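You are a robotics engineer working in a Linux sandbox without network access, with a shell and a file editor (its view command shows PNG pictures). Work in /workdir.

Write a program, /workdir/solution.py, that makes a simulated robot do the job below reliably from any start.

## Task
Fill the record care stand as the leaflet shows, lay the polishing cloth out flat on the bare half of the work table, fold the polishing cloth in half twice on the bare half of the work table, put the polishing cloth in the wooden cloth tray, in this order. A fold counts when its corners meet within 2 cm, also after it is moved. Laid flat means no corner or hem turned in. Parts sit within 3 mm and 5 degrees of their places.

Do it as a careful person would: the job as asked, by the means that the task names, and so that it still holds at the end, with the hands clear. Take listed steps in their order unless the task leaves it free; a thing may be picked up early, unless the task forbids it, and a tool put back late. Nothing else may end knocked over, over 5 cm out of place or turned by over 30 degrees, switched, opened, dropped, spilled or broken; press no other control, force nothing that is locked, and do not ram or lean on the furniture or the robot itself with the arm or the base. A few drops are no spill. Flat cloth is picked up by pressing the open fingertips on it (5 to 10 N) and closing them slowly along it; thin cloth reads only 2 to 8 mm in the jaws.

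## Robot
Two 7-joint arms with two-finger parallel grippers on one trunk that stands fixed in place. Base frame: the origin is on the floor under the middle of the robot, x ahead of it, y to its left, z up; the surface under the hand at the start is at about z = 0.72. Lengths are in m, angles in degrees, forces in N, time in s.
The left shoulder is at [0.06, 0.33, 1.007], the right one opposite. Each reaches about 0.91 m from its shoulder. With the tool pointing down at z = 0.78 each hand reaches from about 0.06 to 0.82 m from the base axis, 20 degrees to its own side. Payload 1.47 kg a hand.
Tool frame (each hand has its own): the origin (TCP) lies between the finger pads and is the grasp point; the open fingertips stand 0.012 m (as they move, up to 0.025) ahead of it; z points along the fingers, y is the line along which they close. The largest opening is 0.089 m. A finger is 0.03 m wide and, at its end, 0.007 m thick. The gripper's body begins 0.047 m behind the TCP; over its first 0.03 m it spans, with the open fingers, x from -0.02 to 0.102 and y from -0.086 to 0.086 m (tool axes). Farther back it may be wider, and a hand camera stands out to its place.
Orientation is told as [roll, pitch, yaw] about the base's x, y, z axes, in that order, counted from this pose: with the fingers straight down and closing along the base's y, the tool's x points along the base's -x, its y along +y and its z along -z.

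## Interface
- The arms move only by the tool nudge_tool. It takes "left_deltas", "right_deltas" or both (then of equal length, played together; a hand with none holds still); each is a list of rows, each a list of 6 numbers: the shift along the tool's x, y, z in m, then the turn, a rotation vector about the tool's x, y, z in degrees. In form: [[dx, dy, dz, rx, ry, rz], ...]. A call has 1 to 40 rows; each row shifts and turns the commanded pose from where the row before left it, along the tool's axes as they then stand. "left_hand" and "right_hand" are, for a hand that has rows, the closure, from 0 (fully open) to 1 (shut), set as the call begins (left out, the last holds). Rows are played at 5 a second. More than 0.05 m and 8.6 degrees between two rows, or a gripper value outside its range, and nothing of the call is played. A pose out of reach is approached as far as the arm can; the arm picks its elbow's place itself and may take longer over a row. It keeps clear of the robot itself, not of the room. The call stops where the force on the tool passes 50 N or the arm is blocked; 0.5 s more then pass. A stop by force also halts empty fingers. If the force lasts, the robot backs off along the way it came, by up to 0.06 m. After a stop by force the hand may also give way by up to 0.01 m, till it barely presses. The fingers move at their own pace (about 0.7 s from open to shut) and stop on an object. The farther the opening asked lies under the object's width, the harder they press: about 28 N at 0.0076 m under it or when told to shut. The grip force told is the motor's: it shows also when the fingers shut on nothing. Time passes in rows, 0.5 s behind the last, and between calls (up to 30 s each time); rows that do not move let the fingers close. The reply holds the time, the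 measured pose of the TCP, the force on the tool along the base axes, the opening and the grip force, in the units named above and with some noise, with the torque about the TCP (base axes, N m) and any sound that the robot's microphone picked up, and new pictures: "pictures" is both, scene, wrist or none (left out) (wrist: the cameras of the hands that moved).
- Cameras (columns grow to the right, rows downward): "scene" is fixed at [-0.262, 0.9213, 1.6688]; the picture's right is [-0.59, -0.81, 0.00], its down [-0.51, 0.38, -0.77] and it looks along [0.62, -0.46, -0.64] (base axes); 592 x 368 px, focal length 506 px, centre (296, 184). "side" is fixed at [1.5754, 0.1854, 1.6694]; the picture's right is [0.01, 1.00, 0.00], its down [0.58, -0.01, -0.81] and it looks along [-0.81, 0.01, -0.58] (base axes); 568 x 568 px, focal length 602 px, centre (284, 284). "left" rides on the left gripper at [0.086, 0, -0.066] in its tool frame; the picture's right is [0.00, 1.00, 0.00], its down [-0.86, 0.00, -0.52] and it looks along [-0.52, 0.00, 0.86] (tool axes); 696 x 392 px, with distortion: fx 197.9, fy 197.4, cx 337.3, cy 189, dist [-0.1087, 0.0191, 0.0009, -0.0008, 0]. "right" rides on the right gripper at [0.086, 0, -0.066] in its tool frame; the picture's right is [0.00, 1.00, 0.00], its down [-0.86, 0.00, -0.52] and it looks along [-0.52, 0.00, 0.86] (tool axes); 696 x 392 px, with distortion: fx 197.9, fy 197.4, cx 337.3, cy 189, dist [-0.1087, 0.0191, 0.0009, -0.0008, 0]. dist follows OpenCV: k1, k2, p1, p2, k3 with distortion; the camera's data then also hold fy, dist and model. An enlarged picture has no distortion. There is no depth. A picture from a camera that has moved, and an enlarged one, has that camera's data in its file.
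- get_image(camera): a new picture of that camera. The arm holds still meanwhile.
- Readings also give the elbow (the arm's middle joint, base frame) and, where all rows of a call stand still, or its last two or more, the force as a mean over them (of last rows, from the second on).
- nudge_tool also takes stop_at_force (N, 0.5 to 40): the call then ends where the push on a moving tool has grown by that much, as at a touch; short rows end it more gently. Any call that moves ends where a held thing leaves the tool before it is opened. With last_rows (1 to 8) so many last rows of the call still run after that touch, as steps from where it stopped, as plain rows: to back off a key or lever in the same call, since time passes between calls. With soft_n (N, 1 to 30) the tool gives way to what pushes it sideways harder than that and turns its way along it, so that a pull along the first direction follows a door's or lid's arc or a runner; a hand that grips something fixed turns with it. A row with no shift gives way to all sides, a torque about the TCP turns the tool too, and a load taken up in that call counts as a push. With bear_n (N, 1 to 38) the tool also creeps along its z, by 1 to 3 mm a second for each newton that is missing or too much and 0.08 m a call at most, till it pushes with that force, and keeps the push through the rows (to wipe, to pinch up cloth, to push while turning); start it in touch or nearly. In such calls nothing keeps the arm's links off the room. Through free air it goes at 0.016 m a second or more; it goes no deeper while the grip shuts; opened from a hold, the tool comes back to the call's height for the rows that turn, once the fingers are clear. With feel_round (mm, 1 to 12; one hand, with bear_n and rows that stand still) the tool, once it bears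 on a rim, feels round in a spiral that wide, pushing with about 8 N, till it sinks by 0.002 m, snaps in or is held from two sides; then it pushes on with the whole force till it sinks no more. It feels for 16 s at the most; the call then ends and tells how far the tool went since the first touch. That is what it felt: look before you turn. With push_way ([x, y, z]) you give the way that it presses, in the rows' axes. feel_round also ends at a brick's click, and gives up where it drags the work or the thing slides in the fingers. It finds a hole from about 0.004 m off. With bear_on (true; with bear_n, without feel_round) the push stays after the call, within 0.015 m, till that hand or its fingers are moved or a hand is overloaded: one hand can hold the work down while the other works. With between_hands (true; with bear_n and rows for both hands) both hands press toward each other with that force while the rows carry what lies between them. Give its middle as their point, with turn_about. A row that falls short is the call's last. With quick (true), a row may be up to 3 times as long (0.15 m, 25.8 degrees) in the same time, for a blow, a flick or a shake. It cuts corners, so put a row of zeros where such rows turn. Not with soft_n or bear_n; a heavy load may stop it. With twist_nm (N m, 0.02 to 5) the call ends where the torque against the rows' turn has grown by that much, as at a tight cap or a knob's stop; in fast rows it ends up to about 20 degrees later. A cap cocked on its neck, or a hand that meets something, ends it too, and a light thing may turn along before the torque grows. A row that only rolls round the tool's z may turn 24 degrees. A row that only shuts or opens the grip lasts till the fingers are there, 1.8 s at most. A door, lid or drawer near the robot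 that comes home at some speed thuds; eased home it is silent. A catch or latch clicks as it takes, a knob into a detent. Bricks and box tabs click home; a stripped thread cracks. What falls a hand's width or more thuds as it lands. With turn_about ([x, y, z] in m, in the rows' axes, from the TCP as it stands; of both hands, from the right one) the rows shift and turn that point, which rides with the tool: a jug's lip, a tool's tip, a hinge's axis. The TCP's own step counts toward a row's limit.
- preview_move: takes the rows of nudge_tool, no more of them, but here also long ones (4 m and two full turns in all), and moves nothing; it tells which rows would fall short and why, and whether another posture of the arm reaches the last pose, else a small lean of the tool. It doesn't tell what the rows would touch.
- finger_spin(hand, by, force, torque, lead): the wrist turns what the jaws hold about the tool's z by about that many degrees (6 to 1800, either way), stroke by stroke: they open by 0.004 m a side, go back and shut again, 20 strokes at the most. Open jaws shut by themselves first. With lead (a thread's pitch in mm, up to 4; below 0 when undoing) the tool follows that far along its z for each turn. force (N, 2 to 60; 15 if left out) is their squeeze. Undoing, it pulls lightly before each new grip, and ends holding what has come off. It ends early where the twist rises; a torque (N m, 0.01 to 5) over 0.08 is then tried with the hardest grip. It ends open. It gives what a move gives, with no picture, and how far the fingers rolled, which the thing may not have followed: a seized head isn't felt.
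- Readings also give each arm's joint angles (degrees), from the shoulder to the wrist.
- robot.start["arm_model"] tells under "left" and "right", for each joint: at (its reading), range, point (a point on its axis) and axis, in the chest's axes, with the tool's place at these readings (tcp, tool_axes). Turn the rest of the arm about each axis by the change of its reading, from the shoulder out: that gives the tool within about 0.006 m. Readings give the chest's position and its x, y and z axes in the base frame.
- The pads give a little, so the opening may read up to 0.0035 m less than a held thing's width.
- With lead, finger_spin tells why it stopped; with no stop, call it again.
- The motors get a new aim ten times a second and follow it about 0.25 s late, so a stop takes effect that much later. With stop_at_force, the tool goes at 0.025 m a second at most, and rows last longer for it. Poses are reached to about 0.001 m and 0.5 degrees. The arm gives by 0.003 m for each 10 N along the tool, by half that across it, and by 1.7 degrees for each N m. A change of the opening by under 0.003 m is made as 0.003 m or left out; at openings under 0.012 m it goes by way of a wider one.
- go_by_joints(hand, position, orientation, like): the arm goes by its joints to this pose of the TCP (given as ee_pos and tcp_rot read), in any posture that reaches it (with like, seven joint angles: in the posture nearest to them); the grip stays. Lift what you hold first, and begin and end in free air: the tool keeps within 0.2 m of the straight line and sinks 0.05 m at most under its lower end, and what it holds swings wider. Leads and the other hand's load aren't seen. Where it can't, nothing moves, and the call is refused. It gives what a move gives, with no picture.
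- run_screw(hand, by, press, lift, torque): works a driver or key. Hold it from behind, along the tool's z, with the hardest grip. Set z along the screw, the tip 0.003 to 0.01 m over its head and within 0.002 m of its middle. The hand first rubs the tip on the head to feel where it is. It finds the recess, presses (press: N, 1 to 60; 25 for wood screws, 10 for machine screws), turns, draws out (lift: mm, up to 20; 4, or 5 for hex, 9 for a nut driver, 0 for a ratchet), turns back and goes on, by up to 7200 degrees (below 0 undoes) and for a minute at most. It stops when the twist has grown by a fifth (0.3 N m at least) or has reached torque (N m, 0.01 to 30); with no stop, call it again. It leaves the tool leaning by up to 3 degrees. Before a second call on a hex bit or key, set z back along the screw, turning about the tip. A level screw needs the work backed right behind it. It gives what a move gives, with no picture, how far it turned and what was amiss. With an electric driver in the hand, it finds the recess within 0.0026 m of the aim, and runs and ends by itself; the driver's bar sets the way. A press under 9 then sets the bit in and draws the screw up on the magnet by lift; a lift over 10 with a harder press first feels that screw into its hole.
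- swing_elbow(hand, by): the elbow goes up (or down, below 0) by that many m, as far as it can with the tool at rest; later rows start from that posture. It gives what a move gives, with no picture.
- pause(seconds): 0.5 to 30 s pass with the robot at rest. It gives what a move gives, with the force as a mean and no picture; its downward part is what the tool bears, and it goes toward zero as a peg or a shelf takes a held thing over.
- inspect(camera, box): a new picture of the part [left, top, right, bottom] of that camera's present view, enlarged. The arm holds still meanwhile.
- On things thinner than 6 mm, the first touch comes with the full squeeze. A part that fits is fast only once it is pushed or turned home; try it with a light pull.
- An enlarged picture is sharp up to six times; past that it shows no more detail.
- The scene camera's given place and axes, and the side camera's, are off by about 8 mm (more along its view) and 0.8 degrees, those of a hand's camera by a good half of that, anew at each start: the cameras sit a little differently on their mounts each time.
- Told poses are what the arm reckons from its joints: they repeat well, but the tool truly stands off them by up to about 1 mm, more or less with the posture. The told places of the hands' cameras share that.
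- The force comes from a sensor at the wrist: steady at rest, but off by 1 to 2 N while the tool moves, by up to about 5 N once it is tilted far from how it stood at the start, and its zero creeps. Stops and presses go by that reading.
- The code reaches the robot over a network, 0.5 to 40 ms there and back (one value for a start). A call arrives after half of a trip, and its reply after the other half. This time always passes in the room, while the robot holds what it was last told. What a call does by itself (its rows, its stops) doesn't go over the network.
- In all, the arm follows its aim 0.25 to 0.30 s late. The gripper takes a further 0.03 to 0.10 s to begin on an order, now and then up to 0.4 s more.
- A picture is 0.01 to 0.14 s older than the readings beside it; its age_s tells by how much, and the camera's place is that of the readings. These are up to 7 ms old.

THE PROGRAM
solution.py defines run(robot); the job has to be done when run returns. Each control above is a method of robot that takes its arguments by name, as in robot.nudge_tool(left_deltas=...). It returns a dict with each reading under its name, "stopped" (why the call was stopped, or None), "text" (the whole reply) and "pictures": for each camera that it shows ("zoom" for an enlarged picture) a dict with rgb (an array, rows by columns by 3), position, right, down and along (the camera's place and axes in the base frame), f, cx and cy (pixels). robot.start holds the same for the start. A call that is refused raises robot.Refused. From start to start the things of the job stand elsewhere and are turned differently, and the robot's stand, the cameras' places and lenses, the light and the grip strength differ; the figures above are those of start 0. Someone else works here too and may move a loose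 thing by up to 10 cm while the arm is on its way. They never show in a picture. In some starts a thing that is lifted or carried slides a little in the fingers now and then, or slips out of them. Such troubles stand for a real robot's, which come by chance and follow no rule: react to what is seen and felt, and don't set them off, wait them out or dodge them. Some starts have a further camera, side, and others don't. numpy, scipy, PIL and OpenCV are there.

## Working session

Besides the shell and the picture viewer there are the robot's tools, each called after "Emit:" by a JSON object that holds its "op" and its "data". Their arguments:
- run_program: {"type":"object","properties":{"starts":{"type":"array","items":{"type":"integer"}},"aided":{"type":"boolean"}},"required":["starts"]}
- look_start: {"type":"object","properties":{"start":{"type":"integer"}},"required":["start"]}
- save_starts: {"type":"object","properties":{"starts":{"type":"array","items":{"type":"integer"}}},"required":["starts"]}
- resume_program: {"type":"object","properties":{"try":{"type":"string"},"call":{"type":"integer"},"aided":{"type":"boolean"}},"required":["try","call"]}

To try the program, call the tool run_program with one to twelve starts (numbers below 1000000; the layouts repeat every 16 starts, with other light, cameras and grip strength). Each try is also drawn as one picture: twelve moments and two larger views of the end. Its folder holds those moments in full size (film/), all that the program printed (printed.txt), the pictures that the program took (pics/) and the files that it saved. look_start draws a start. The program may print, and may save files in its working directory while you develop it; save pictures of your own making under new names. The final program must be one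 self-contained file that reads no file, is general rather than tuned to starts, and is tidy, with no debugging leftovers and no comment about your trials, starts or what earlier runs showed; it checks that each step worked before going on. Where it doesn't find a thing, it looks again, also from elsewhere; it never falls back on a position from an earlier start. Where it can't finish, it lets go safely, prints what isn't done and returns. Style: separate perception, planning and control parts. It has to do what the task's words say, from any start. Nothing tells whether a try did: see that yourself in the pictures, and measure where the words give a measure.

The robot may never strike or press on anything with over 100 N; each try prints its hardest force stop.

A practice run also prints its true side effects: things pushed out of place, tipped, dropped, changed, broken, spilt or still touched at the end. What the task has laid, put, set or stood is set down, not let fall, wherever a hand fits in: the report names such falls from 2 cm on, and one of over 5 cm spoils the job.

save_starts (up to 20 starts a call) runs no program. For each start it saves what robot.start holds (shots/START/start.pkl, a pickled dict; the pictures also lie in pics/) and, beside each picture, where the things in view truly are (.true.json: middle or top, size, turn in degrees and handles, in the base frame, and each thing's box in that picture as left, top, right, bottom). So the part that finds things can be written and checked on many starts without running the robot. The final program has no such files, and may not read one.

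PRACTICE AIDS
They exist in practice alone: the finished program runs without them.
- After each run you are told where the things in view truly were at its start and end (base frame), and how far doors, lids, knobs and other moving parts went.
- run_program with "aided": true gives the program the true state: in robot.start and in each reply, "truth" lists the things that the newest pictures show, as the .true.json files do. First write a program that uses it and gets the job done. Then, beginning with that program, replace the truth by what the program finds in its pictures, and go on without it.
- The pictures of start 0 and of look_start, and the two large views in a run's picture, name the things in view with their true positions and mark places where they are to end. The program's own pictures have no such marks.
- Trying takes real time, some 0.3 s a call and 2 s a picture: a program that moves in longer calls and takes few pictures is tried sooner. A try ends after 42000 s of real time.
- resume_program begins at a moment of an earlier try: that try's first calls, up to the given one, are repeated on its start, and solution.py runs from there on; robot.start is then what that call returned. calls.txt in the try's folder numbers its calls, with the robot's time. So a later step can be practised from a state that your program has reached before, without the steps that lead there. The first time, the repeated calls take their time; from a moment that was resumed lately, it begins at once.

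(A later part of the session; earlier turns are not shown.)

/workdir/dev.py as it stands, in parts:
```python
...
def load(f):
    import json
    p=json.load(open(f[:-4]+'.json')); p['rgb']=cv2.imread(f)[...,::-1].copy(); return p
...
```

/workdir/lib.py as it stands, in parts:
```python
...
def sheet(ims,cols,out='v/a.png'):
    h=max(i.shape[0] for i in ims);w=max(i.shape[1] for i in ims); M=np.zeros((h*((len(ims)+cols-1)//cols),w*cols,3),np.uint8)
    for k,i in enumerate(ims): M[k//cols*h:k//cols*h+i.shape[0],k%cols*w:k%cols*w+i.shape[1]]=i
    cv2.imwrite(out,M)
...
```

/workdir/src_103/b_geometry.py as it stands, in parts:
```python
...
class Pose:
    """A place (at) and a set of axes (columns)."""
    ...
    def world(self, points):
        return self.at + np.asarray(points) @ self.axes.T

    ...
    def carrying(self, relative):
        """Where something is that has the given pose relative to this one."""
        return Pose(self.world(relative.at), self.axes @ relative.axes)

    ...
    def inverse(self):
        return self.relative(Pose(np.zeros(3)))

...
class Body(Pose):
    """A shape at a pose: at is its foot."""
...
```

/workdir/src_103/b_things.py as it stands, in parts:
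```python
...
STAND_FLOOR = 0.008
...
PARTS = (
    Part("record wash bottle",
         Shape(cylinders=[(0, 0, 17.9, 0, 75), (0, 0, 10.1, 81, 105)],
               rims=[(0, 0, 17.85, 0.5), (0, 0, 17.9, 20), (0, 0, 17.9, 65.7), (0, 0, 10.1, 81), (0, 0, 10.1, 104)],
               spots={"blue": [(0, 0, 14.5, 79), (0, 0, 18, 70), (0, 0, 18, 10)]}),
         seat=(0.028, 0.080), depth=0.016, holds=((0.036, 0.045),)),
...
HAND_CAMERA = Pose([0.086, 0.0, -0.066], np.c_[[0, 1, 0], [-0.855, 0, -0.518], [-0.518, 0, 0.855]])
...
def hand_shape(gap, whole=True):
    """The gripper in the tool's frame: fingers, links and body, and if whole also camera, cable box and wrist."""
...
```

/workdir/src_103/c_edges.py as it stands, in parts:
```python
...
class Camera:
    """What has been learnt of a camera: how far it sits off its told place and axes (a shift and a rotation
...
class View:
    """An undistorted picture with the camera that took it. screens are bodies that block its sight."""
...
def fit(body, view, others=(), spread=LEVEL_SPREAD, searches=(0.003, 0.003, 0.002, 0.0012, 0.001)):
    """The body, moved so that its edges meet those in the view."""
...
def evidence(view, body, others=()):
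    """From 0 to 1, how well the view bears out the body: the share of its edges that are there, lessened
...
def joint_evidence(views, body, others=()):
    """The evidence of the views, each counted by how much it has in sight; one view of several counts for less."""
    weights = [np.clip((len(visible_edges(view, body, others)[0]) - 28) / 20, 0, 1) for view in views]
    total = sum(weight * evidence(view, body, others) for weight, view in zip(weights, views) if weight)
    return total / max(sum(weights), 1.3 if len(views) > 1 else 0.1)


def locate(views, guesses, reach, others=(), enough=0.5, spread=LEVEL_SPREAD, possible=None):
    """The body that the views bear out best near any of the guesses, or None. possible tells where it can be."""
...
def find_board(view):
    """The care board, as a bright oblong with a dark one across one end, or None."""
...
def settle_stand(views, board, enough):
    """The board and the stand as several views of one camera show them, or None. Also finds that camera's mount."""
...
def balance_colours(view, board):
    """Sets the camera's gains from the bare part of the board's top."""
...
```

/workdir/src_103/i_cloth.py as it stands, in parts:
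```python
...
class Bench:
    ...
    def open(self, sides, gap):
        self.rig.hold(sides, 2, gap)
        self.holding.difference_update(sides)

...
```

```bash
cd /workdir; cat runs/103_start205/pics/191_zoom.json; cat src/b_things.py; cat > f1.py <<'E'
from lib import *
import sys
run=sys.argv[1]; names=sys.argv[2:]
ims=[]
for n in names:
    im=cv2.imread(f'runs/{run}/pics/{n}_zoom.png'); im=cv2.resize(im,(520,int(520*im.shape[0]/im.shape[1])))
    cv2.putText(im,n,(5,20),0,.7,(0,255,0),2); ims.append(im)
sheet(ims,3)
E
python f1.py 103_start205 123 125 131 133 137 140 142 147 149 152 154 156
```

```text
{"position": [0.4855, 0.2189, 1.0498], "right": [-0.9866, 0.1636, 0.0044], "down": [0.1178, 0.6917, 0.7126], "along": [0.1135, 0.7034, -0.7016], "f": 312.3, "cx": 375.0, "cy": 354.4, "age_s": 0.028}# ======================================================================================
# What is known of the things: their sizes and colours, and the leaflet's steps
# ======================================================================================

TABLE_Z = 0.72
TABLE = Body(Shape(boxes=[(0, 2000, -2000, 2000, -50, 0)]), (0, 0, TABLE_Z))

BOARD = Shape(boxes=[(-150, 150, -120, 120, 0, 28)], frames=[(-149.2, 149.2, -119.3, 119.3, 28)])
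BOARD_Z = TABLE_Z + BOARD.height
LADEN_BOARD = Shape(boxes=[(-150, 150, -120, 120, 0, 170)])

# The stand's x points from the trough to the wells, its y from the pins to the wells.
STAND = Shape(
    cylinders=[(22, -72, 3, 9, 24), (-28, -24, 3, 9, 23.5)],
    boxes=[(-55, 55, -108, 108, 0, 7.5), (2, 55, 5, 108, 0, 24), (-16, 1, 5, 108, 0, 17.5), (-55, -46, 5, 108, 0, 17.5),
           (-46, -16, 5, 10.5, 0, 17.5), (-46, -16, 102.5, 108, 0, 17.5), (-50, -14, -99, -63, 0, 13.8)],
    rims=[(28, 80, 18.8, 23.6), (28, 28, 12.4, 23.6), (-32, -81, 15.8, 13.8), (-32, -81, 19.5, 13.8),
          (22, -72, 2.4, 23.8), (-28, -24, 2.5, 23.2)],
    frames=[(-55, 55, -108.3, 108.3, 7.2), (2, 55, 5, 108, 23.6), (-46.1, -15.9, 10.4, 102.6, 17.3)],
    spots={"walnut": [(10, -40, 12, 8), (30, -90, 10, 8), (-25, -48, 8, 8), (28, 51, 6, 24), (-8, 40, 4, 18)]})
STAND_FLOOR = 0.008

# The room behind the stand is kept free: the leaflet leans there. In the stand's frame.
LEAFLET = Shape(boxes=[(76, 300, -330, 330, -28, 50), (92, 300, -330, 330, 50, 130), (112, 300, -330, 330, 130, 250)])


@dataclass(frozen=True, eq=False)
class Part:
    """A part of the stand. seat is its place in the stand's frame and depth how far it sinks into or over
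    its holder. Each of its holds, the best first, is a width and the fingertips' height above its foot.
    A part that isn't round is taken across its x, at one of the given shifts along its y."""
    name: str
    shape: Shape
    seat: tuple
    depth: float
    holds: tuple
    shifts: tuple = ()

    @property
    def is_round(self):
        return not self.shifts


PARTS = (
    Part("record wash bottle",
         Shape(cylinders=[(0, 0, 17.9, 0, 75), (0, 0, 10.1, 81, 105)],
               rims=[(0, 0, 17.85, 0.5), (0, 0, 17.9, 20), (0, 0, 17.9, 65.7), (0, 0, 10.1, 81), (0, 0, 10.1, 104)],
               spots={"blue": [(0, 0, 14.5, 79), (0, 0, 18, 70), (0, 0, 18, 10)]}),
         seat=(0.028, 0.080), depth=0.016, holds=((0.036, 0.045),)),
    Part("stylus fluid vial",
         Shape(cylinders=[(0, 0, 11.45, 0, 41), (0, 0, 7.9, 46, 64)],
               rims=[(0, 0, 11.45, 0.5), (0, 0, 11.45, 10.2), (0, 0, 11.45, 35), (0, 0, 7.9, 46), (0, 0, 7.9, 62.7)],
               spots={"green": [(0, 0, 9.8, 43.5), (0, 0, 11.5, 38.5), (0, 0, 11.5, 5)]}),
         seat=(0.028, 0.028), depth=0.016, holds=((0.023, 0.022), (0.023, 0.029), (0.016, 0.047))),
    Part("record weight",
         Shape(cylinders=[(0, 0, 27.5, 0, 14), (0, 0, 15.6, 17.4, 36)],
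               rims=[(0, 0, 27.3, 14), (0, 0, 15.6, 17.4), (0, 0, 15.6, 35)],
               spots={"steel": [(0, 0, 22, 16), (0, 0, 10, 36), (0, 0, 4, 36)]}),
         seat=(0.022, -0.072), depth=0.016, holds=((0.032, 0.020),)),
    Part("single adaptor",
         Shape(cylinders=[(0, 0, 18.85, 0, 12.6)],
               rims=[(0, 0, 18.85, 0), (0, 0, 18.85, 12.6), (0, 0, 3.45, 12.6), (0, 0, 3.45, 0)],
               spots={"yellow": [(0, 0, 15, 13), (0, 0, 8, 13), (0, 0, 15, 0), (0, 0, 8, 0)]}),
         seat=(-0.028, -0.024), depth=0.016, holds=((0.038, 0.003),)),
    Part("velvet record brush",
         Shape(boxes=[(-13.6, 13.6, -44.4, 44.4, 0, 29.5)],
               frames=[(-13.2, 13.2, -44, 44, 0.6), (-13.3, 13.3, -44.1, 44.1, 9.8), (-13.1, 13.1, -44.2, 44.2, 29.1)],
               spots={"beech": [(0, -34, 7, 30), (0, 0, 8, 30), (0, 34, 7, 30)],
                      "velvet": [(x, y, 0, 5) for x in (-8, 0, 8) for y in (-44.2, 44.2)]}),
         seat=(-0.031, 0.0565), depth=0.010, holds=((0.028, 0.014), (0.028, 0.018)),
         shifts=(0, -0.008, 0.008, -0.016, 0.016, -0.022, 0.022)),
    Part("bubble level",
         Shape(cylinders=[(0, 0, 14.7, 0, 17.8)],
               rims=[(0, 0, 14.6, 0.5), (0, 0, 13.1, 18), (0, 0, 4.8, 18)],
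               spots={"lime": [(0, 0, 10.5, 18), (0, 0, 8, 18)]}),
         seat=(-0.032, -0.081), depth=0.006, holds=((0.030, 0.0085),)),
)

TRAY = Shape(boxes=[(-112.5, 112.5, -112.5, 112.5, 0, 5), (-112.5, -107.5, -112.5, 112.5, 0, 21.5), (107.5, 112.5, -112.5, 112.5, 0, 21.5),
                    (-112.5, 112.5, -112.5, -107.5, 0, 21.5), (-112.5, 112.5, 107.5, 112.5, 0, 21.5)],
             frames=[(-111.5, 111.5, -111.5, 111.5, 21.5), (-112, 112, -112, 112, 0.5), (-107, 107, -107, 107, 5.5)])
TRAY_FLOOR = 0.005
TRAY_ROOM = 0.215

CLOTH_SIDE = 0.315

CREAM = np.array([1.0, 0.955, 0.845])

# Green over red and blue over red of each colour, once the board's top is balanced to CREAM.
COLOURS = {
    "blue": ((1.1, 9.0), (1.35, 9.0)),
    "green": ((1.3, 9.0), (0.5, 2.2)),
    "lime": ((1.02, 1.3), (0.0, 0.58)),
    "yellow": ((0.70, 0.99), (0.0, 0.38)),
    "steel": ((0.92, 1.12), (0.895, 1.3)),
    "beech": ((0.80, 0.90), (0.53, 0.71)),
    "velvet": ((0.1, 0.62), (0.2, 0.9)),
    "walnut": ((0.58, 0.88), (0.30, 0.785)),
}

WIDEST_GAP = 0.089
SHOULDERS = {"left": np.array([0.06, 0.33, 1.007]), "right": np.array([0.06, -0.33, 1.007])}
SIDES = {"left": 1.0, "right": -1.0}
HAND_CAMERA = Pose([0.086, 0.0, -0.066], np.c_[[0, 1, 0], [-0.855, 0, -0.518], [-0.518, 0, 0.855]])


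def fingertip_reach(gap):
    """Tool z of the fingertips at an opening: the fingers swing on links and reach farther as they shut."""
    return float(np.sqrt(0.055 ** 2 - (gap / 2 - 0.009) ** 2) - 0.030)


def hand_shape(gap, whole=True):
    """The gripper in the tool's frame: fingers, links and body, and if whole also camera, cable box and wrist."""
    tip, half, links = 1000 * fingertip_reach(gap), 500 * gap, 58 + 310 * gap
    boxes = [(-8, 8, -links, links, -80, -48), (-26, 26, -52, 52, -110, -47)]
    for low, high, wide, thick in ((0, 9, 16, 9), (9, 22, 16, 16), (22, 39, 16, 23), (39, 50, 11, 30), (50, 72, 10, 35)):
        boxes += [(-wide, wide, half, half + thick, tip - high, tip - low),
                  (-wide, wide, -half - thick, -half, tip - high, tip - low)]
    if not whole:
        return Shape(boxes=boxes)
    return Shape(boxes=[*boxes, (68, 110, -17, 17, -102, -46), (30, 80, -10, 10, -130, -90), (-60, -30, -18, 18, -135, -85)],
                 cylinders=[(0, 0, 50, -260, -110)])
```

View /workdir/v/a.png

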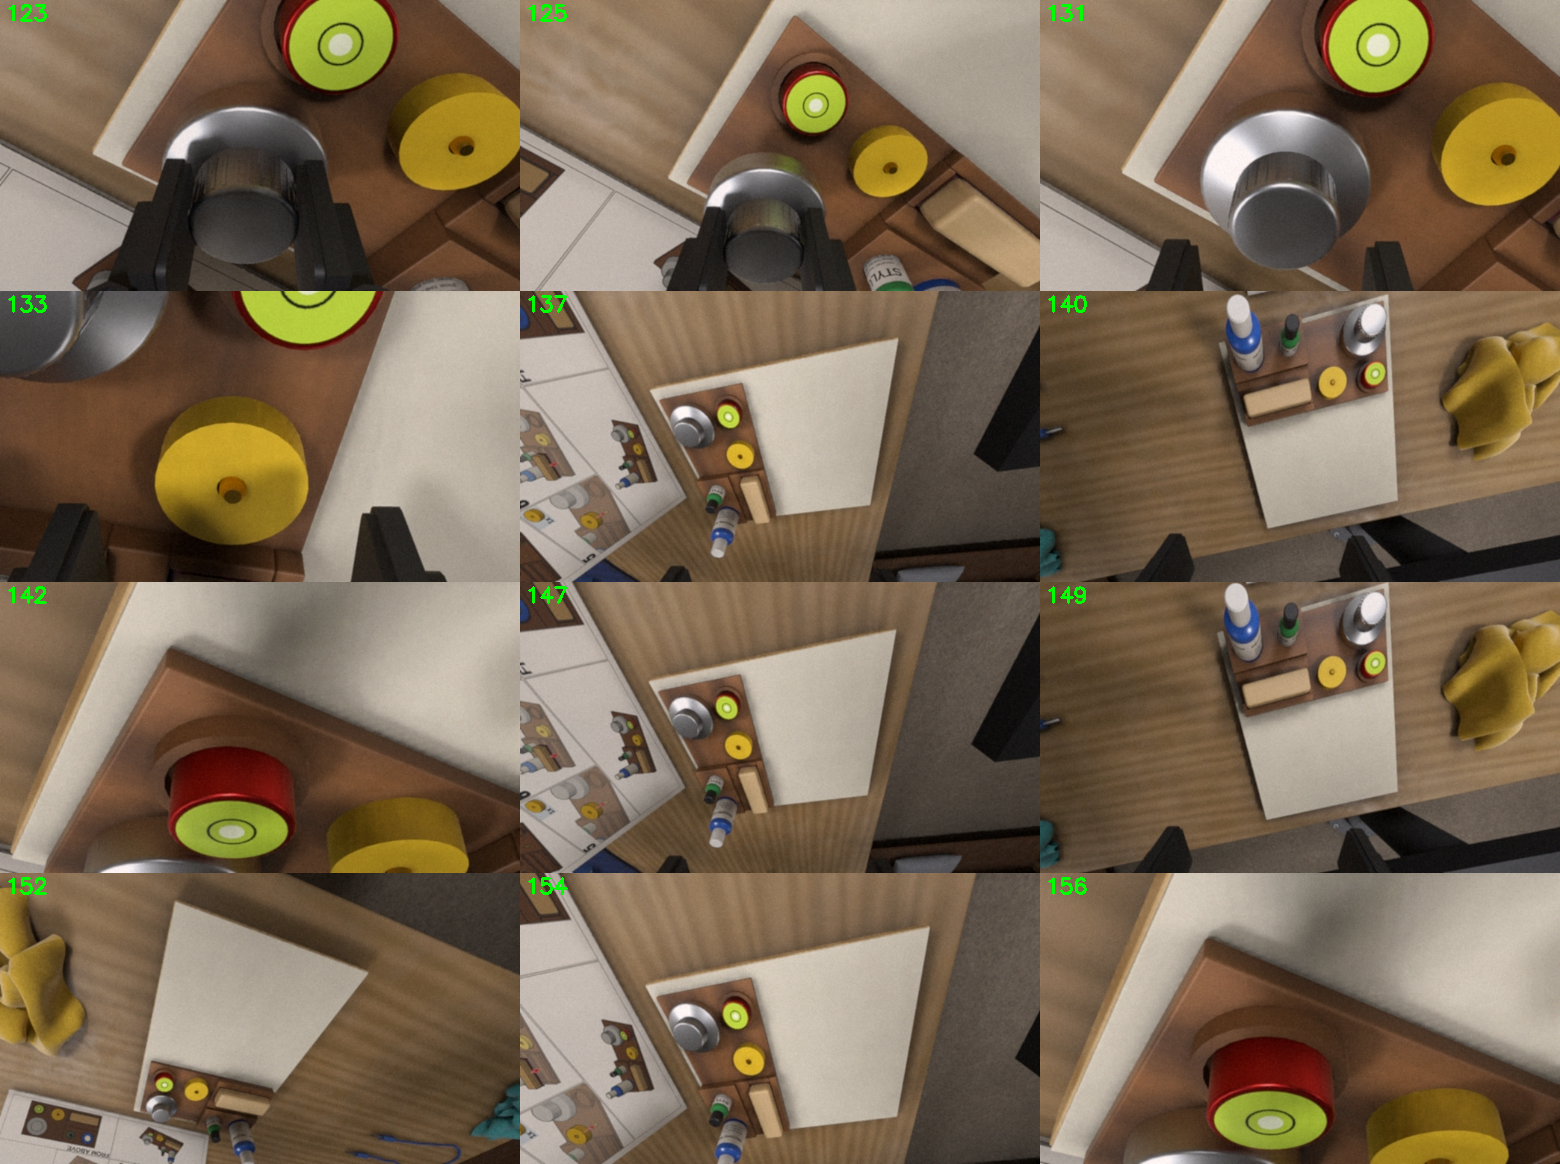

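```bash
cd /workdir; cat src/g_control.py; cat > f2.py <<'E'
from lib import *
import sys
run=sys.argv[1]
cam=Camera()
def V(n):
    p=json.load(open(f'runs/{run}/pics/{n}_zoom.json')); p['rgb']=cv2.imread(f'runs/{run}/pics/{n}_zoom.png')[...,::-1]
    axes=np.c_[p['right'],p['down'],p['along']]
    tool=Pose(np.array(p['position']),axes).carrying(HAND_CAMERA.inverse())
    return View(p,cam,[Body(hand_shape(0.089,False),tool.at,tool.axes)])
names=sorted(os.path.basename(f)[:3] for f in glob.glob(f'runs/{run}/pics/*_zoom.json'))
board=find_board(V(names[0])); v=V(names[1]); balance_colours(v,board)
views=[V(n) for n in names[2:6]]
board,stand=settle_stand(views,board,0.6)
print('mount',cam.mount*1000,'stand',stand.at*1000,stand.yaw,'gains',cam.gains)
seat=lambda part,stand:Body(part.shape, stand.world([*part.seat, STAND_FLOOR]), stand.axes)
for pair in sys.argv[2:]:
    views=[V(n) for n in pair.split(',')]
    oth=[seat(p,stand) for p in PARTS]
    s=locate(views,[stand],0.004,oth,0.4)
    print(pair,'stand',s and (s.at*1000,round(s.yaw,2)),[ (np.round(fit(stand,v,oth).at*1000,1),round(evidence(v,fit(stand,v,oth),oth),2)) for v in views])
    s=s or stand
    for p in PARTS:
        o=[s]+[seat(q,s) for q in PARTS if q is not p]
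        b=locate(views,[seat(p,s)],0.002,o,0.45)
        print('   ',p.name,None if b is None else ((b.at-seat(p,s).at)*1000,round(joint_evidence(views,b,o),2)),[(np.round((f.at-seat(p,s).at)[:2]*1000,1),round(evidence(v,f,o),2)) for v in views for f in [fit(seat(p,s),v,o)]])
E
python f2.py 103_start205 115,117 137,140 147,149 189,191 2>&1 | tail -40
```

```text
# ======================================================================================
# Control: moving the hands and taking pictures
# ======================================================================================

class Setback(Exception):
    """A step didn't work, but may work when it is tried again."""


class Unfinished(Exception):
    """The job can't be carried on."""


class Rig:
    """The robot, with its latest readings. Poses are in the base frame."""

    def __init__(self, robot):
        self.robot = robot
        self.readings = dict(robot.start)
        self.lenses = robot.start["pictures"]
        self.cameras = {name: Camera() for name in self.lenses}

    def call(self, control, **arguments):
        reply = getattr(self.robot, control)(**arguments)
        self.readings.update(reply)
        return reply

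    @property
    def time(self):
        return self.readings["time"]

    def pose(self, side):
        return Pose(self.readings[f"{side}_ee_pos"], tool_axes(*self.readings[f"{side}_tcp_rot"]))

    def gap(self, side):
        return self.readings[f"{side}_finger_gap"]

    def grip(self, side):
        return self.readings[f"{side}_grip_force"]

    def hand(self, side, whole=True):
        return Body(hand_shape(self.gap(side), whole), self.pose(side).at, self.pose(side).axes)

    def force(self, side):
        return np.array(self.readings[f"{side}_wrist_force"])

    def torque(self, side):
        """The torque on the tool, about its own axes."""
        return np.array(self.readings[f"{side}_wrist_torque"]) @ self.pose(side).axes

    def move(self, paths, speed=0.2, gaps=None, rest=2, **options):
        """Moves each hand of paths through its waypoints (as many for each), starting and ending gently.
        gaps are openings to take as the move begins. Returns why the move was stopped, or None."""
        tracks = {side: [self.pose(side), *path] for side, path in paths.items()}
        legs = np.max([[max(np.linalg.norm(b.at - a.at) * 5 / speed, np.linalg.norm(a.turn_to(b)) / 7.5) + 1e-6
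                        for a, b in zip(track, track[1:])] for track in tracks.values()], axis=0)
        marks = np.r_[0, np.cumsum(legs)]
        count = int(np.ceil(marks[-1])) + (2 if marks[-1] > 1 else 0)
        paces = np.minimum(np.minimum(np.arange(count) + 1, count - np.arange(count)) / 3, 1)
        places = np.interp(np.cumsum(paces) / paces.sum() * marks[-1], marks, np.arange(len(marks)))
        rows = {}
        for side, track in tracks.items():
            legs_reached = np.minimum(places.astype(int), len(track) - 2)
            poses = [track[0], *(track[leg].toward(track[leg + 1], place - leg) for leg, place in zip(legs_reached, places))]
            rows[side] = [[*map(float, a.local(b.at)), *map(float, a.turn_to(b))] for a, b in zip(poses, poses[1:])]
        stopped = self.play({side: rows[side] + [[0.0] * 6] * rest for side in rows}, gaps, **options)
        if not stopped and any(np.linalg.norm(self.pose(side).at - path[-1].at) > 0.02 for side, path in paths.items()):
            return "the arm fell short of its goal"
        return stopped

    def play(self, rows, gaps=None, **options):
        closures = {f"{side}_hand": float(np.clip(1 - gap / WIDEST_GAP, 0, 1)) for side, gap in (gaps or {}).items()}
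        for first in range(0, len(next(iter(rows.values()))), 40):
            deltas = {f"{side}_deltas": side_rows[first:first + 40] for side, side_rows in rows.items()}
            stopped = self.call("nudge_tool", **deltas, **closures, **options)["stopped"]
            if stopped:
                return stopped
            closures = {}
        return None

    def hold(self, sides, rows=2, gap=None, **options):
        """Keeps the hands still for some rows, while their fingers go to the opening gap if one is given."""
        return self.play({side: [[0.0] * 6] * rows for side in sides}, None if gap is None else dict.fromkeys(sides, gap), **options)

    def settle(self, side, goal):
        """Takes out what is left sideways between the hand and a goal that it has nearly reached."""
        for _ in range(3):
            if apart(self.pose(side).at, goal.at) < 0.0006:
                break
            self.move({side: [goal]}, speed=0.05, rest=1)

    def take_posture(self, side, position, yaw):
        """Goes by the joints to a pose in free air, with the elbow up and the last joint on its outer side."""
        joints = [0, 0, 0, 90, 0, 90, -135]
        self.call("go_by_joints", hand=side, position=position, orientation=[0, 0, yaw], like=joints)

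    def look(self, name, points=None):
        """A view from a camera, enlarged to the given points, or of all that it sees."""
        lens = self.lenses[name]
        size = np.array(lens["rgb"].shape[1::-1])
        low, high = np.zeros(2), size
        if points is not None:
            camera = (self.pose(name).carrying(HAND_CAMERA) if name in SIDES
                      else Pose(lens["position"], np.c_[lens["right"], lens["down"], lens["along"]]))
            seen = camera.local(points)
            pixels = seen[:, :2] / np.maximum(seen[:, 2:], 0.02)
            squared = np.minimum((pixels ** 2).sum(axis=1, keepdims=True), 4.0)
            k1, k2 = lens.get("dist", (0, 0))[:2]
            pixels = np.clip(pixels * (1 + k1 * squared + k2 * squared ** 2) * lens["f"] + [lens["cx"], lens["cy"]], 0, size)
            half = size / 2 * np.clip((np.ptp(pixels, axis=0) / size).max(), 0.17, 1.0)
            middle = np.clip((pixels.min(axis=0) + pixels.max(axis=0)) / 2, half, size - half)
            low, high = middle - half, middle + half
        picture = self.call("inspect", camera=name, box=[int(round(edge)) for edge in (*low, *high)])["pictures"]["zoom"]
        return View(picture, self.cameras[name], [self.hand(side, side != name) for side in SIDES])
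mount [ 2.3   1.39  5.73  2.89 -1.6  -8.9 ] stand [599.18 379.06 748.  ] -0.08748066868695284 gains [1.   1.   0.96]
115,117 stand (array([598.38, 379.69, 748.  ]), -1.03) [(array([598.4, 379.7, 748. ]), 0.76), (array([599.5, 378.8, 748. ]), 0.78)]
    record wash bottle (array([0.87, 0.58, 0.  ]), np.float64(0.9)) [(array([0.9, 0.6]), 0.94), (array([0.2, 0.2]), 0.93)]
    stylus fluid vial (array([1.32, 0.14, 0.  ]), np.float64(0.7)) [(array([1.3, 0.1]), 0.74), (array([ 0.6, -0.2]), 0.89)]
    record weight (array([ 2.54, -0.31,  0.  ]), np.float64(0.79)) [(array([ 2.4, -0.3]), 0.74), (array([ 2.4, -0.5]), 0.87)]
    single adaptor (array([ 2.68, -0.96,  0.  ]), np.float64(0.93)) [(array([ 2.7, -1. ]), 0.96), (array([ 2.2, -1. ]), 0.95)]
    velvet record brush (array([ 0.15, -2.43,  0.  ]), np.float64(0.65)) [(array([ 0.8, -2.3]), 0.64), (array([ 0.1, -2.4]), 0.65)]
    bubble level (array([ 2.57, -0.41,  0.  ]), np.float64(0.67)) [(array([ 2.5, -0.4]), 0.66), (array([ 2.8, -0.1]), 0.71)]
137,140 stand (array([599.46, 378.07, 748.  ]), -0.23) [(array([599.5, 378.1, 748. ]), 0.73), (array([599.3, 378.7, 748. ]), 0.76)]
    record wash bottle (array([-0.02,  0.57,  0.  ]), np.float64(0.77)) [(array([-0. ,  0.6]), 0.95), (array([-0.7,  1.3]), 0.95)]
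    stylus fluid vial (array([0.  , 0.07, 0.  ]), np.float64(0.8)) [(array([0. , 0.1]), 0.79), (array([-0.5,  0.3]), 0.86)]
    record weight (array([-0.46, -0.14,  0.  ]), np.float64(0.76)) [(array([-0.5, -0.1]), 0.86), (array([-0.4,  0.3]), 0.68)]
    single adaptor (array([0.81, 0.4 , 0.  ]), np.float64(0.89)) [(array([0.8, 0.4]), 0.92), (array([0.4, 0. ]), 0.94)]
    velvet record brush (array([-0.4 ,  0.21,  0.  ]), np.float64(0.57)) [(array([-0.1, -1.2]), 0.56), (array([-0.4,  0.2]), 0.58)]
    bubble level (array([0.43, 1.91, 0.  ]), np.float64(0.65)) [(array([0.6, 1.2]), 0.7), (array([0.4, 1.9]), 0.77)]
147,149 stand (array([599.64, 378.53, 748.  ]), -0.25) [(array([599.6, 378.5, 748. ]), 0.76), (array([599.5, 378.8, 748. ]), 0.76)]
    record wash bottle (array([0.09, 0.93, 0.  ]), np.float64(0.9)) [(array([0.1, 0.9]), 0.96), (array([-0.6,  0.9]), 0.95)]
    stylus fluid vial (array([-0.11,  0.42,  0.  ]), np.float64(0.82)) [(array([-0.1,  0.4]), 0.87), (array([-0.4, -0. ]), 0.85)]
    record weight (array([-0.49, -0.09,  0.  ]), np.float64(0.78)) [(array([-0.5, -0.1]), 0.91), (array([-0.4,  0. ]), 0.72)]
    single adaptor (array([0.73, 0.44, 0.  ]), np.float64(0.84)) [(array([0.7, 0.4]), 0.96), (array([ 0.5, -0.4]), 0.9)]
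    velvet record brush (array([-0.44, -0.19,  0.  ]), np.float64(0.59)) [(array([-0. , -1.1]), 0.59), (array([-0.4, -0.2]), 0.61)]
    bubble level (array([0.66, 1.52, 0.  ]), np.float64(0.68)) [(array([0.7, 1. ]), 0.71), (array([0.7, 1.5]), 0.75)]
189,191 stand (array([598.43, 378.42, 748.  ]), -0.96) [(array([598.4, 378.4, 748. ]), 0.73), (array([598.2, 377.7, 748. ]), 0.75)]
    record wash bottle (array([0.33, 0.47, 0.  ]), np.float64(0.92)) [(array([0.3, 0.5]), 0.95), (array([-0.2,  0.2]), 0.95)]
    stylus fluid vial (array([ 0.63, -0.11,  0.  ]), np.float64(0.66)) [(array([ 0.7, -0.2]), 0.66), (array([-0.2, -0.4]), 0.87)]
    record weight (array([-0.07, -0.3 ,  0.  ]), np.float64(0.83)) [(array([-0.1, -0.3]), 0.81), (array([-0. , -0.7]), 0.93)]
    single adaptor (array([ 1.16, -0.31,  0.  ]), np.float64(0.94)) [(array([ 1.2, -0.3]), 0.97), (array([ 0.7, -0.5]), 0.96)]
    velvet record brush (array([-0.55, -2.02,  0.  ]), np.float64(0.7)) [(array([-0. , -2.1]), 0.64), (array([-0.5, -2. ]), 0.69)]
    bubble level (array([ 0.72, -0.51,  0.  ]), np.float64(0.66)) [(array([ 0.8, -0.1]), 0.68), (array([ 1.1, -0.6]), 0.68)]
```

```bash
cd /workdir; ls runs/103_start203/pics | grep zoom.png | cut -c1-3 | paste -s; python - <<'E'
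import json,glob,os
for f in sorted(glob.glob('/workdir/runs/103_start203/pics/*_zoom.json')):
    p=json.load(open(f)); print(os.path.basename(f)[:3],[round(x,2) for x in p['position']],end=' | ')
E
```

```text
005	006	009	011	014	016	019	023	025	031	034	036	039	041	045	048	054	056	060	062	070	072	076	078	084	087	090	092	098	100	103	105	107	110	112	114	117	119	121	124	126	128	130	133	135	137	139	142	144	147	150	157	160	162	164	166	169	171	173	175	177	180	182	184	186	188	191	193	195	197	199	202	204	206	208	210	213	215	217	219	221	224	226	228	230	232	234	237	239	241	243	245	247	250	252	254	256	258	260	263	265	267	269	271	273	276	278
005 [0.34, 0.36, 1.13] | 006 [0.34, 0.36, 1.13] | 009 [0.5, 0.31, 1.07] | 011 [0.48, 0.58, 1.07] | 014 [0.67, 0.52, 1.06] | 016 [0.64, 0.28, 1.05] | 019 [0.56, 0.44, 0.94] | 023 [0.56, 0.44, 0.87] | 025 [0.71, 0.43, 0.9] | 031 [0.71, 0.44, 0.95] | 034 [0.63, 0.27, 1.05] | 036 [0.67, 0.51, 1.06] | 039 [0.47, 0.57, 1.07] | 041 [0.49, 0.26, 0.91] | 045 [0.49, 0.26, 0.85] | 048 [0.72, 0.38, 0.89] | 054 [0.72, 0.38, 0.92] | 056 [0.56, 0.36, 0.89] | 060 [0.56, 0.36, 0.85] | 062 [0.71, 0.29, 0.89] | 070 [0.71, 0.29, 0.9] | 072 [0.57, 0.31, 0.87] | 076 [0.57, 0.31, 0.84] | 078 [0.74, 0.32, 0.88] | 084 [0.74, 0.32, 0.88] | 087 [0.55, 0.39, 0.89] | 090 [0.55, 0.39, 0.86] | 092 [0.72, 0.38, 0.89] | 098 [0.72, 0.38, 0.9] | 100 [0.63, 0.27, 1.05] | 103 [0.67, 0.51, 1.06] | 105 [0.64, 0.27, 1.05] | 107 [0.67, 0.51, 1.06] | 110 [0.47, 0.57, 1.07] | 112 [0.49, 0.3, 1.07] | 114 [0.44, 0.43, 1.14] | 117 [0.64, 0.27, 1.05] | 119 [0.67, 0.51, 1.06] | 121 [0.47, 0.57, 1.07] | 124 [0.49, 0.3, 1.07] | 126 [0.44, 0.43, 1.14] | 128 [0.63, 0.27, 1.05] | 130 [0.67, 0.51, 1.06] | 133 [0.48, 0.57, 1.07] | 135 [0.49, 0.3, 1.07] | 137 [0.44, 0.43, 1.14] | 139 [0.64, 0.27,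 1.05] | 142 [0.66, 0.51, 1.06] | 144 [0.53, 0.32, 0.87] | 147 [0.53, 0.32, 0.84] | 150 [0.63, 0.32, 0.87] | 157 [0.63, 0.32, 0.88] | 160 [0.49, 0.3, 1.07] | 162 [0.63, 0.27, 1.05] | 164 [0.63, 0.27, 1.05] | 166 [0.66, 0.51, 1.06] | 169 [0.48, 0.57, 1.07] | 171 [0.49, 0.3, 1.07] | 173 [0.44, 0.43, 1.14] | 175 [0.63, 0.27, 1.05] | 177 [0.66, 0.51, 1.06] | 180 [0.47, 0.57, 1.07] | 182 [0.49, 0.3, 1.07] | 184 [0.44, 0.43, 1.14] | 186 [0.64, 0.27, 1.05] | 188 [0.67, 0.51, 1.06] | 191 [0.47, 0.57, 1.07] | 193 [0.49, 0.3, 1.07] | 195 [0.44, 0.43, 1.14] | 197 [0.64, 0.27, 1.05] | 199 [0.67, 0.51, 1.06] | 202 [0.47, 0.57, 1.07] | 204 [0.49, 0.3, 1.07] | 206 [0.44, 0.43, 1.14] | 208 [0.63, 0.27, 1.05] | 210 [0.67, 0.51, 1.06] | 213 [0.48, 0.57, 1.07] | 215 [0.49, 0.3, 1.07] | 217 [0.44, 0.43, 1.14] | 219 [0.64, 0.27, 1.05] | 221 [0.66, 0.51, 1.06] | 224 [0.47, 0.57, 1.07] | 226 [0.49, 0.3, 1.07] | 228 [0.44, 0.43, 1.14] | 230 [0.63, 0.27, 1.05] | 232 [0.67, 0.51, 1.06] | 234 [0.49, 0.3, 1.07] | 237 [0.63, 0.27, 1.05] | 239 [0.63, 0.27, 1.05] | 241 [0.66, 0.51, 1.06] | 243 [0.47, 0.57, 1.07] | 245 [0.49, 0.3, 1.07] | 247 [0.44, 0.43, 1.14] | 250 [0.63, 0.27, 1.05] | 252 [0.66, 0.51, 1.06] | 254 [0.47, 0.57, 1.07] | 256 [0.5, 0.3, 1.07] | 258 [0.44, 0.43, 1.14] | 260 [0.63, 0.27, 1.05] | 263 [0.67, 0.51, 1.06] | 265 [0.47, 0.57, 1.07] | 267 [0.49, 0.3, 1.07] | 269 [0.44, 0.43, 1.14] | 271 [0.63, 0.27, 1.05] | 273 [0.67, 0.51, 1.06] | 276 [0.49, 0.3, 1.07] | 278 [0.63, 0.27, 1.05] | 
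```

View /workdir/runs/103_start203/film.png

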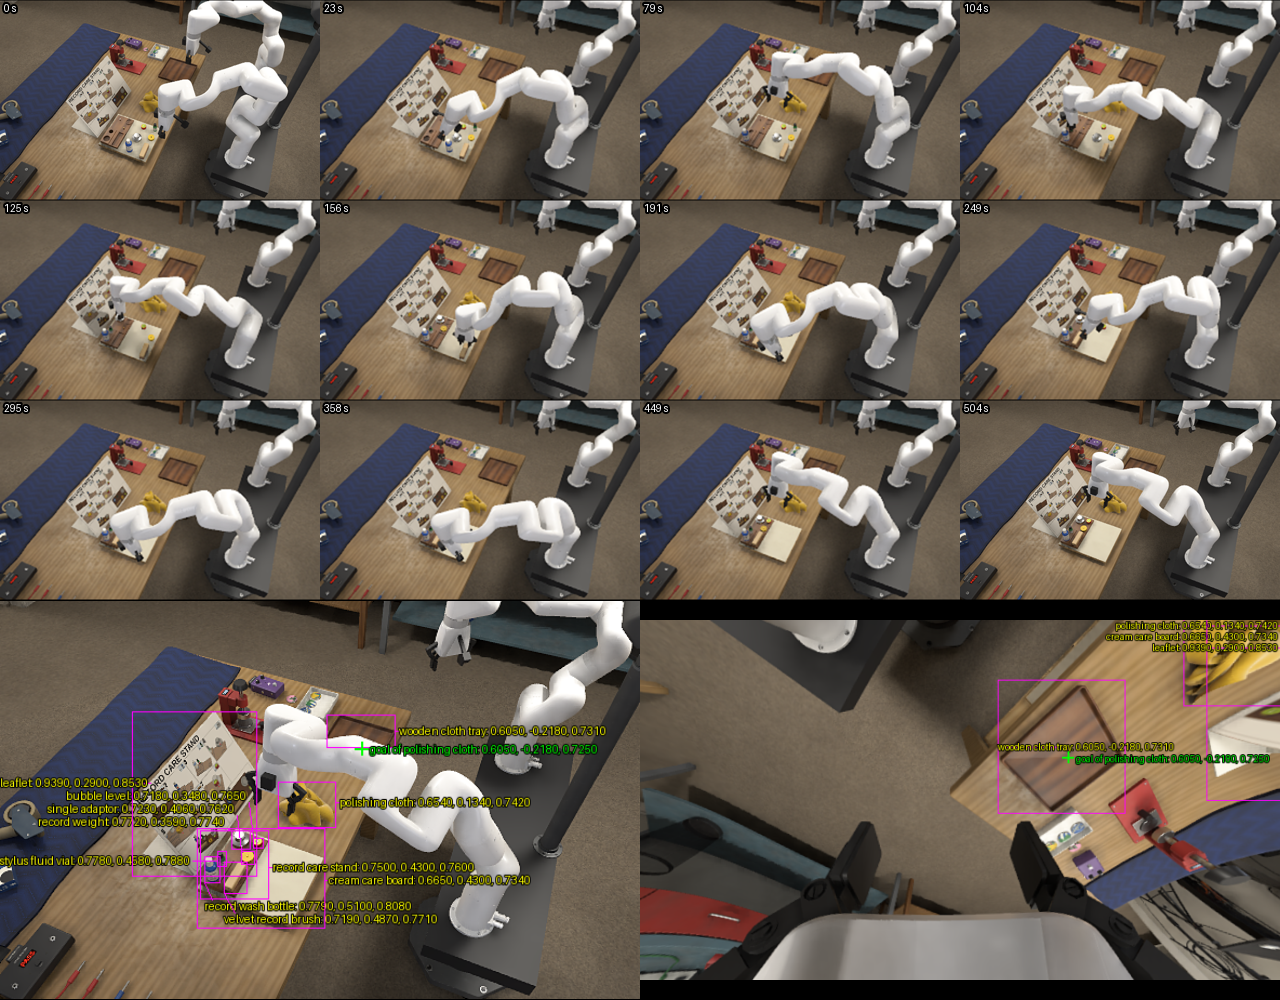

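```bash
cd /workdir; python f2.py 103_start203 098 100,103 110,112 112,114 160,162 276,278 2>&1 | cut -c1-220; python f1.py 103_start203 031 087 090 092 098 100 103 110 112; cp v/a.png v/b.png
```

```text
mount [-2.51  1.18 -8.47  5.91  1.9  -2.12] stand [749.46 430.17 748.  ] -0.10216685633985326 gains [1.   1.   0.98]
098 stand (array([750.2 , 430.63, 748.  ]), -0.1) [(array([750.2, 430.6, 748. ]), 0.78)]
    record wash bottle None [(array([ 0.3, -0.2]), 0.0)]
    stylus fluid vial (array([ 0.09, -0.27,  0.  ]), np.float64(0.97)) [(array([ 0.1, -0.3]), 0.97)]
    record weight None [(array([0., 0.]), 0.0)]
    single adaptor None [(array([0., 0.]), 0.0)]
    velvet record brush None [(array([-0.1, -0.4]), 0.35)]
    bubble level None [(array([0., 0.]), 0.0)]
100,103 stand (array([749.29, 429.81, 748.  ]), -0.3) [(array([749.3, 429.9, 748. ]), 0.93), (array([749.1, 430.3, 748. ]), 0.82)]
    record wash bottle (array([0.55, 0.1 , 0.  ]), np.float64(0.84)) [(array([0.6, 0.1]), 0.93), (array([-0.3,  0.1]), 0.94)]
    stylus fluid vial (array([-0.09,  0.94,  0.  ]), np.float64(0.68)) [(array([-0.1,  1. ]), 0.74), (array([ 0.3, -0.1]), 0.84)]
    record weight (array([-0.28,  1.22,  0.  ]), np.float64(0.86)) [(array([-0.3,  1.2]), 0.93), (array([-0. ,  1.3]), 0.78)]
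    single adaptor (array([0.72, 1.74, 0.  ]), np.float64(0.67)) [(array([0.7, 1.7]), 0.78), (array([0.4, 0.5]), 0.91)]
    velvet record brush (array([-0.44,  0.78,  0.  ]), np.float64(0.58)) [(array([-0.2,  0.3]), 0.61), (array([-0.4,  0.8]), 0.64)]
    bubble level None [(array([-1.2, -2. ]), 0.0), (array([-0.2, -0.1]), 0.0)]
110,112 stand (array([749.8 , 430.15, 748.  ]), 0.32) [(array([749.8, 430.1, 748. ]), 0.75), (array([750.3, 430.9, 748. ]), 0.75)]
    record wash bottle (array([ 0.78, -0.48,  0.  ]), np.float64(0.76)) [(array([ 0.8, -0.5]), 0.84), (array([2.4, 0.7]), 0.97)]
    stylus fluid vial (array([ 0.91, -0.71,  0.  ]), np.float64(0.63)) [(array([ 0.9, -0.7]), 0.77), (array([1.8, 0.9]), 0.68)]
    record weight (array([-0.76,  0.35,  0.  ]), np.float64(0.75)) [(array([-0.8,  0.4]), 0.77), (array([-0.8,  1.1]), 0.73)]
    single adaptor (array([0.85, 1.52, 0.  ]), np.float64(0.49)) [(array([0.5, 0.5]), 0.0), (array([0.8, 1.5]), 0.96)]
    velvet record brush None [(array([0.3, 1.2]), 0.08), (array([0.8, 0.9]), 0.61)]
    bubble level None [(array([-1.3,  0.5]), 0.0), (array([-2.8,  0.5]), 0.0)]
112,114 stand (array([748.31, 430.99, 748.  ]), -1.55) [(array([750.3, 430.9, 748. ]), 0.75), (array([749.5, 430.6, 748. ]), 0.69)]
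    record wash bottle (array([1.26, 0.76, 0.  ]), np.float64(0.87)) [(array([1.3, 0.8]), 0.97), (array([ 0.1, -0.2]), 0.94)]
    stylus fluid vial (array([ 1.39, -0.08,  0.  ]), np.float64(0.57)) [(array([2.5, 1. ]), 0.66), (array([1.3, 0.1]), 0.57)]
    record weight (array([3.07, 0.82, 0.  ]), np.float64(0.78)) [(array([3.2, 0.9]), 0.74), (array([2.6, 1.2]), 0.77)]
    single adaptor (array([ 3.01, -0.13,  0.  ]), np.float64(0.89)) [(array([ 3. , -0.1]), 0.96), (array([ 2.4, -0.8]), 0.93)]
    velvet record brush (array([-0.2 , -1.51,  0.  ]), np.float64(0.7)) [(array([ 0.4, -1. ]), 0.62), (array([-0.2, -1.5]), 0.66)]
    bubble level None [(array([ 1.4, -1.3]), 0.0), (array([-3.6,  0.7]), 0.0)]
160,162 stand (array([749.39, 429.65, 748.  ]), -0.32) [(array([749.9, 430.7, 748. ]), 0.7), (array([749.4, 429.6, 748. ]), 0.78)]
    record wash bottle (array([1.64, 1.25, 0.  ]), np.float64(0.8)) [(array([1.7, 1.3]), 0.95), (array([ 0.7, -0. ]), 0.86)]
    stylus fluid vial (array([0.52, 0.47, 0.  ]), np.float64(0.72)) [(array([1.8, 1.3]), 0.67), (array([0.5, 0.5]), 0.9)]
    record weight (array([0.43, 1.74, 0.  ]), np.float64(0.76)) [(array([0.4, 1.7]), 0.71), (array([0.1, 1.3]), 0.92)]
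    single adaptor (array([1.38, 1.69, 0.  ]), np.float64(0.83)) [(array([1.4, 1.7]), 0.97), (array([0.8, 1.3]), 0.91)]
    velvet record brush (array([-0.35,  0.13,  0.  ]), np.float64(0.7)) [(array([0.5, 0.7]), 0.65), (array([-0.3,  0.1]), 0.67)]
    bubble level None [(array([-0.1,  0.3]), 0.0), (array([-0. ,  0.1]), 0.84)]
276,278 stand (array([747.97, 430.44, 748.  ]), -1.4) [(array([749.7, 430.7, 748. ]), 0.69), (array([748.9, 429.7, 748. ]), 0.77)]
    record wash bottle (array([1.24, 0.75, 0.  ]), np.float64(0.8)) [(array([1.2, 0.8]), 0.98), (array([ 0.3, -0.3]), 0.85)]
    stylus fluid vial (array([0.86, 0.15, 0.  ]), np.float64(0.74)) [(array([2.2, 0.9]), 0.69), (array([0.9, 0.2]), 0.91)]
    record weight (array([2.84, 1.24, 0.  ]), np.float64(0.78)) [(array([2.9, 1.2]), 0.74), (array([2.4, 1. ]), 0.91)]
    single adaptor (array([2.8 , 0.44, 0.  ]), np.float64(0.82)) [(array([2.8, 0.4]), 0.96), (array([2.2, 0. ]), 0.93)]
    velvet record brush (array([-0.47, -1.27,  0.  ]), np.float64(0.73)) [(array([ 0.5, -0.7]), 0.66), (array([-0.5, -1.3]), 0.72)]
    bubble level None [(array([ 2.5, -0.9]), 0.77), (array([ 2.5, -1.3]), 0.11)]
```

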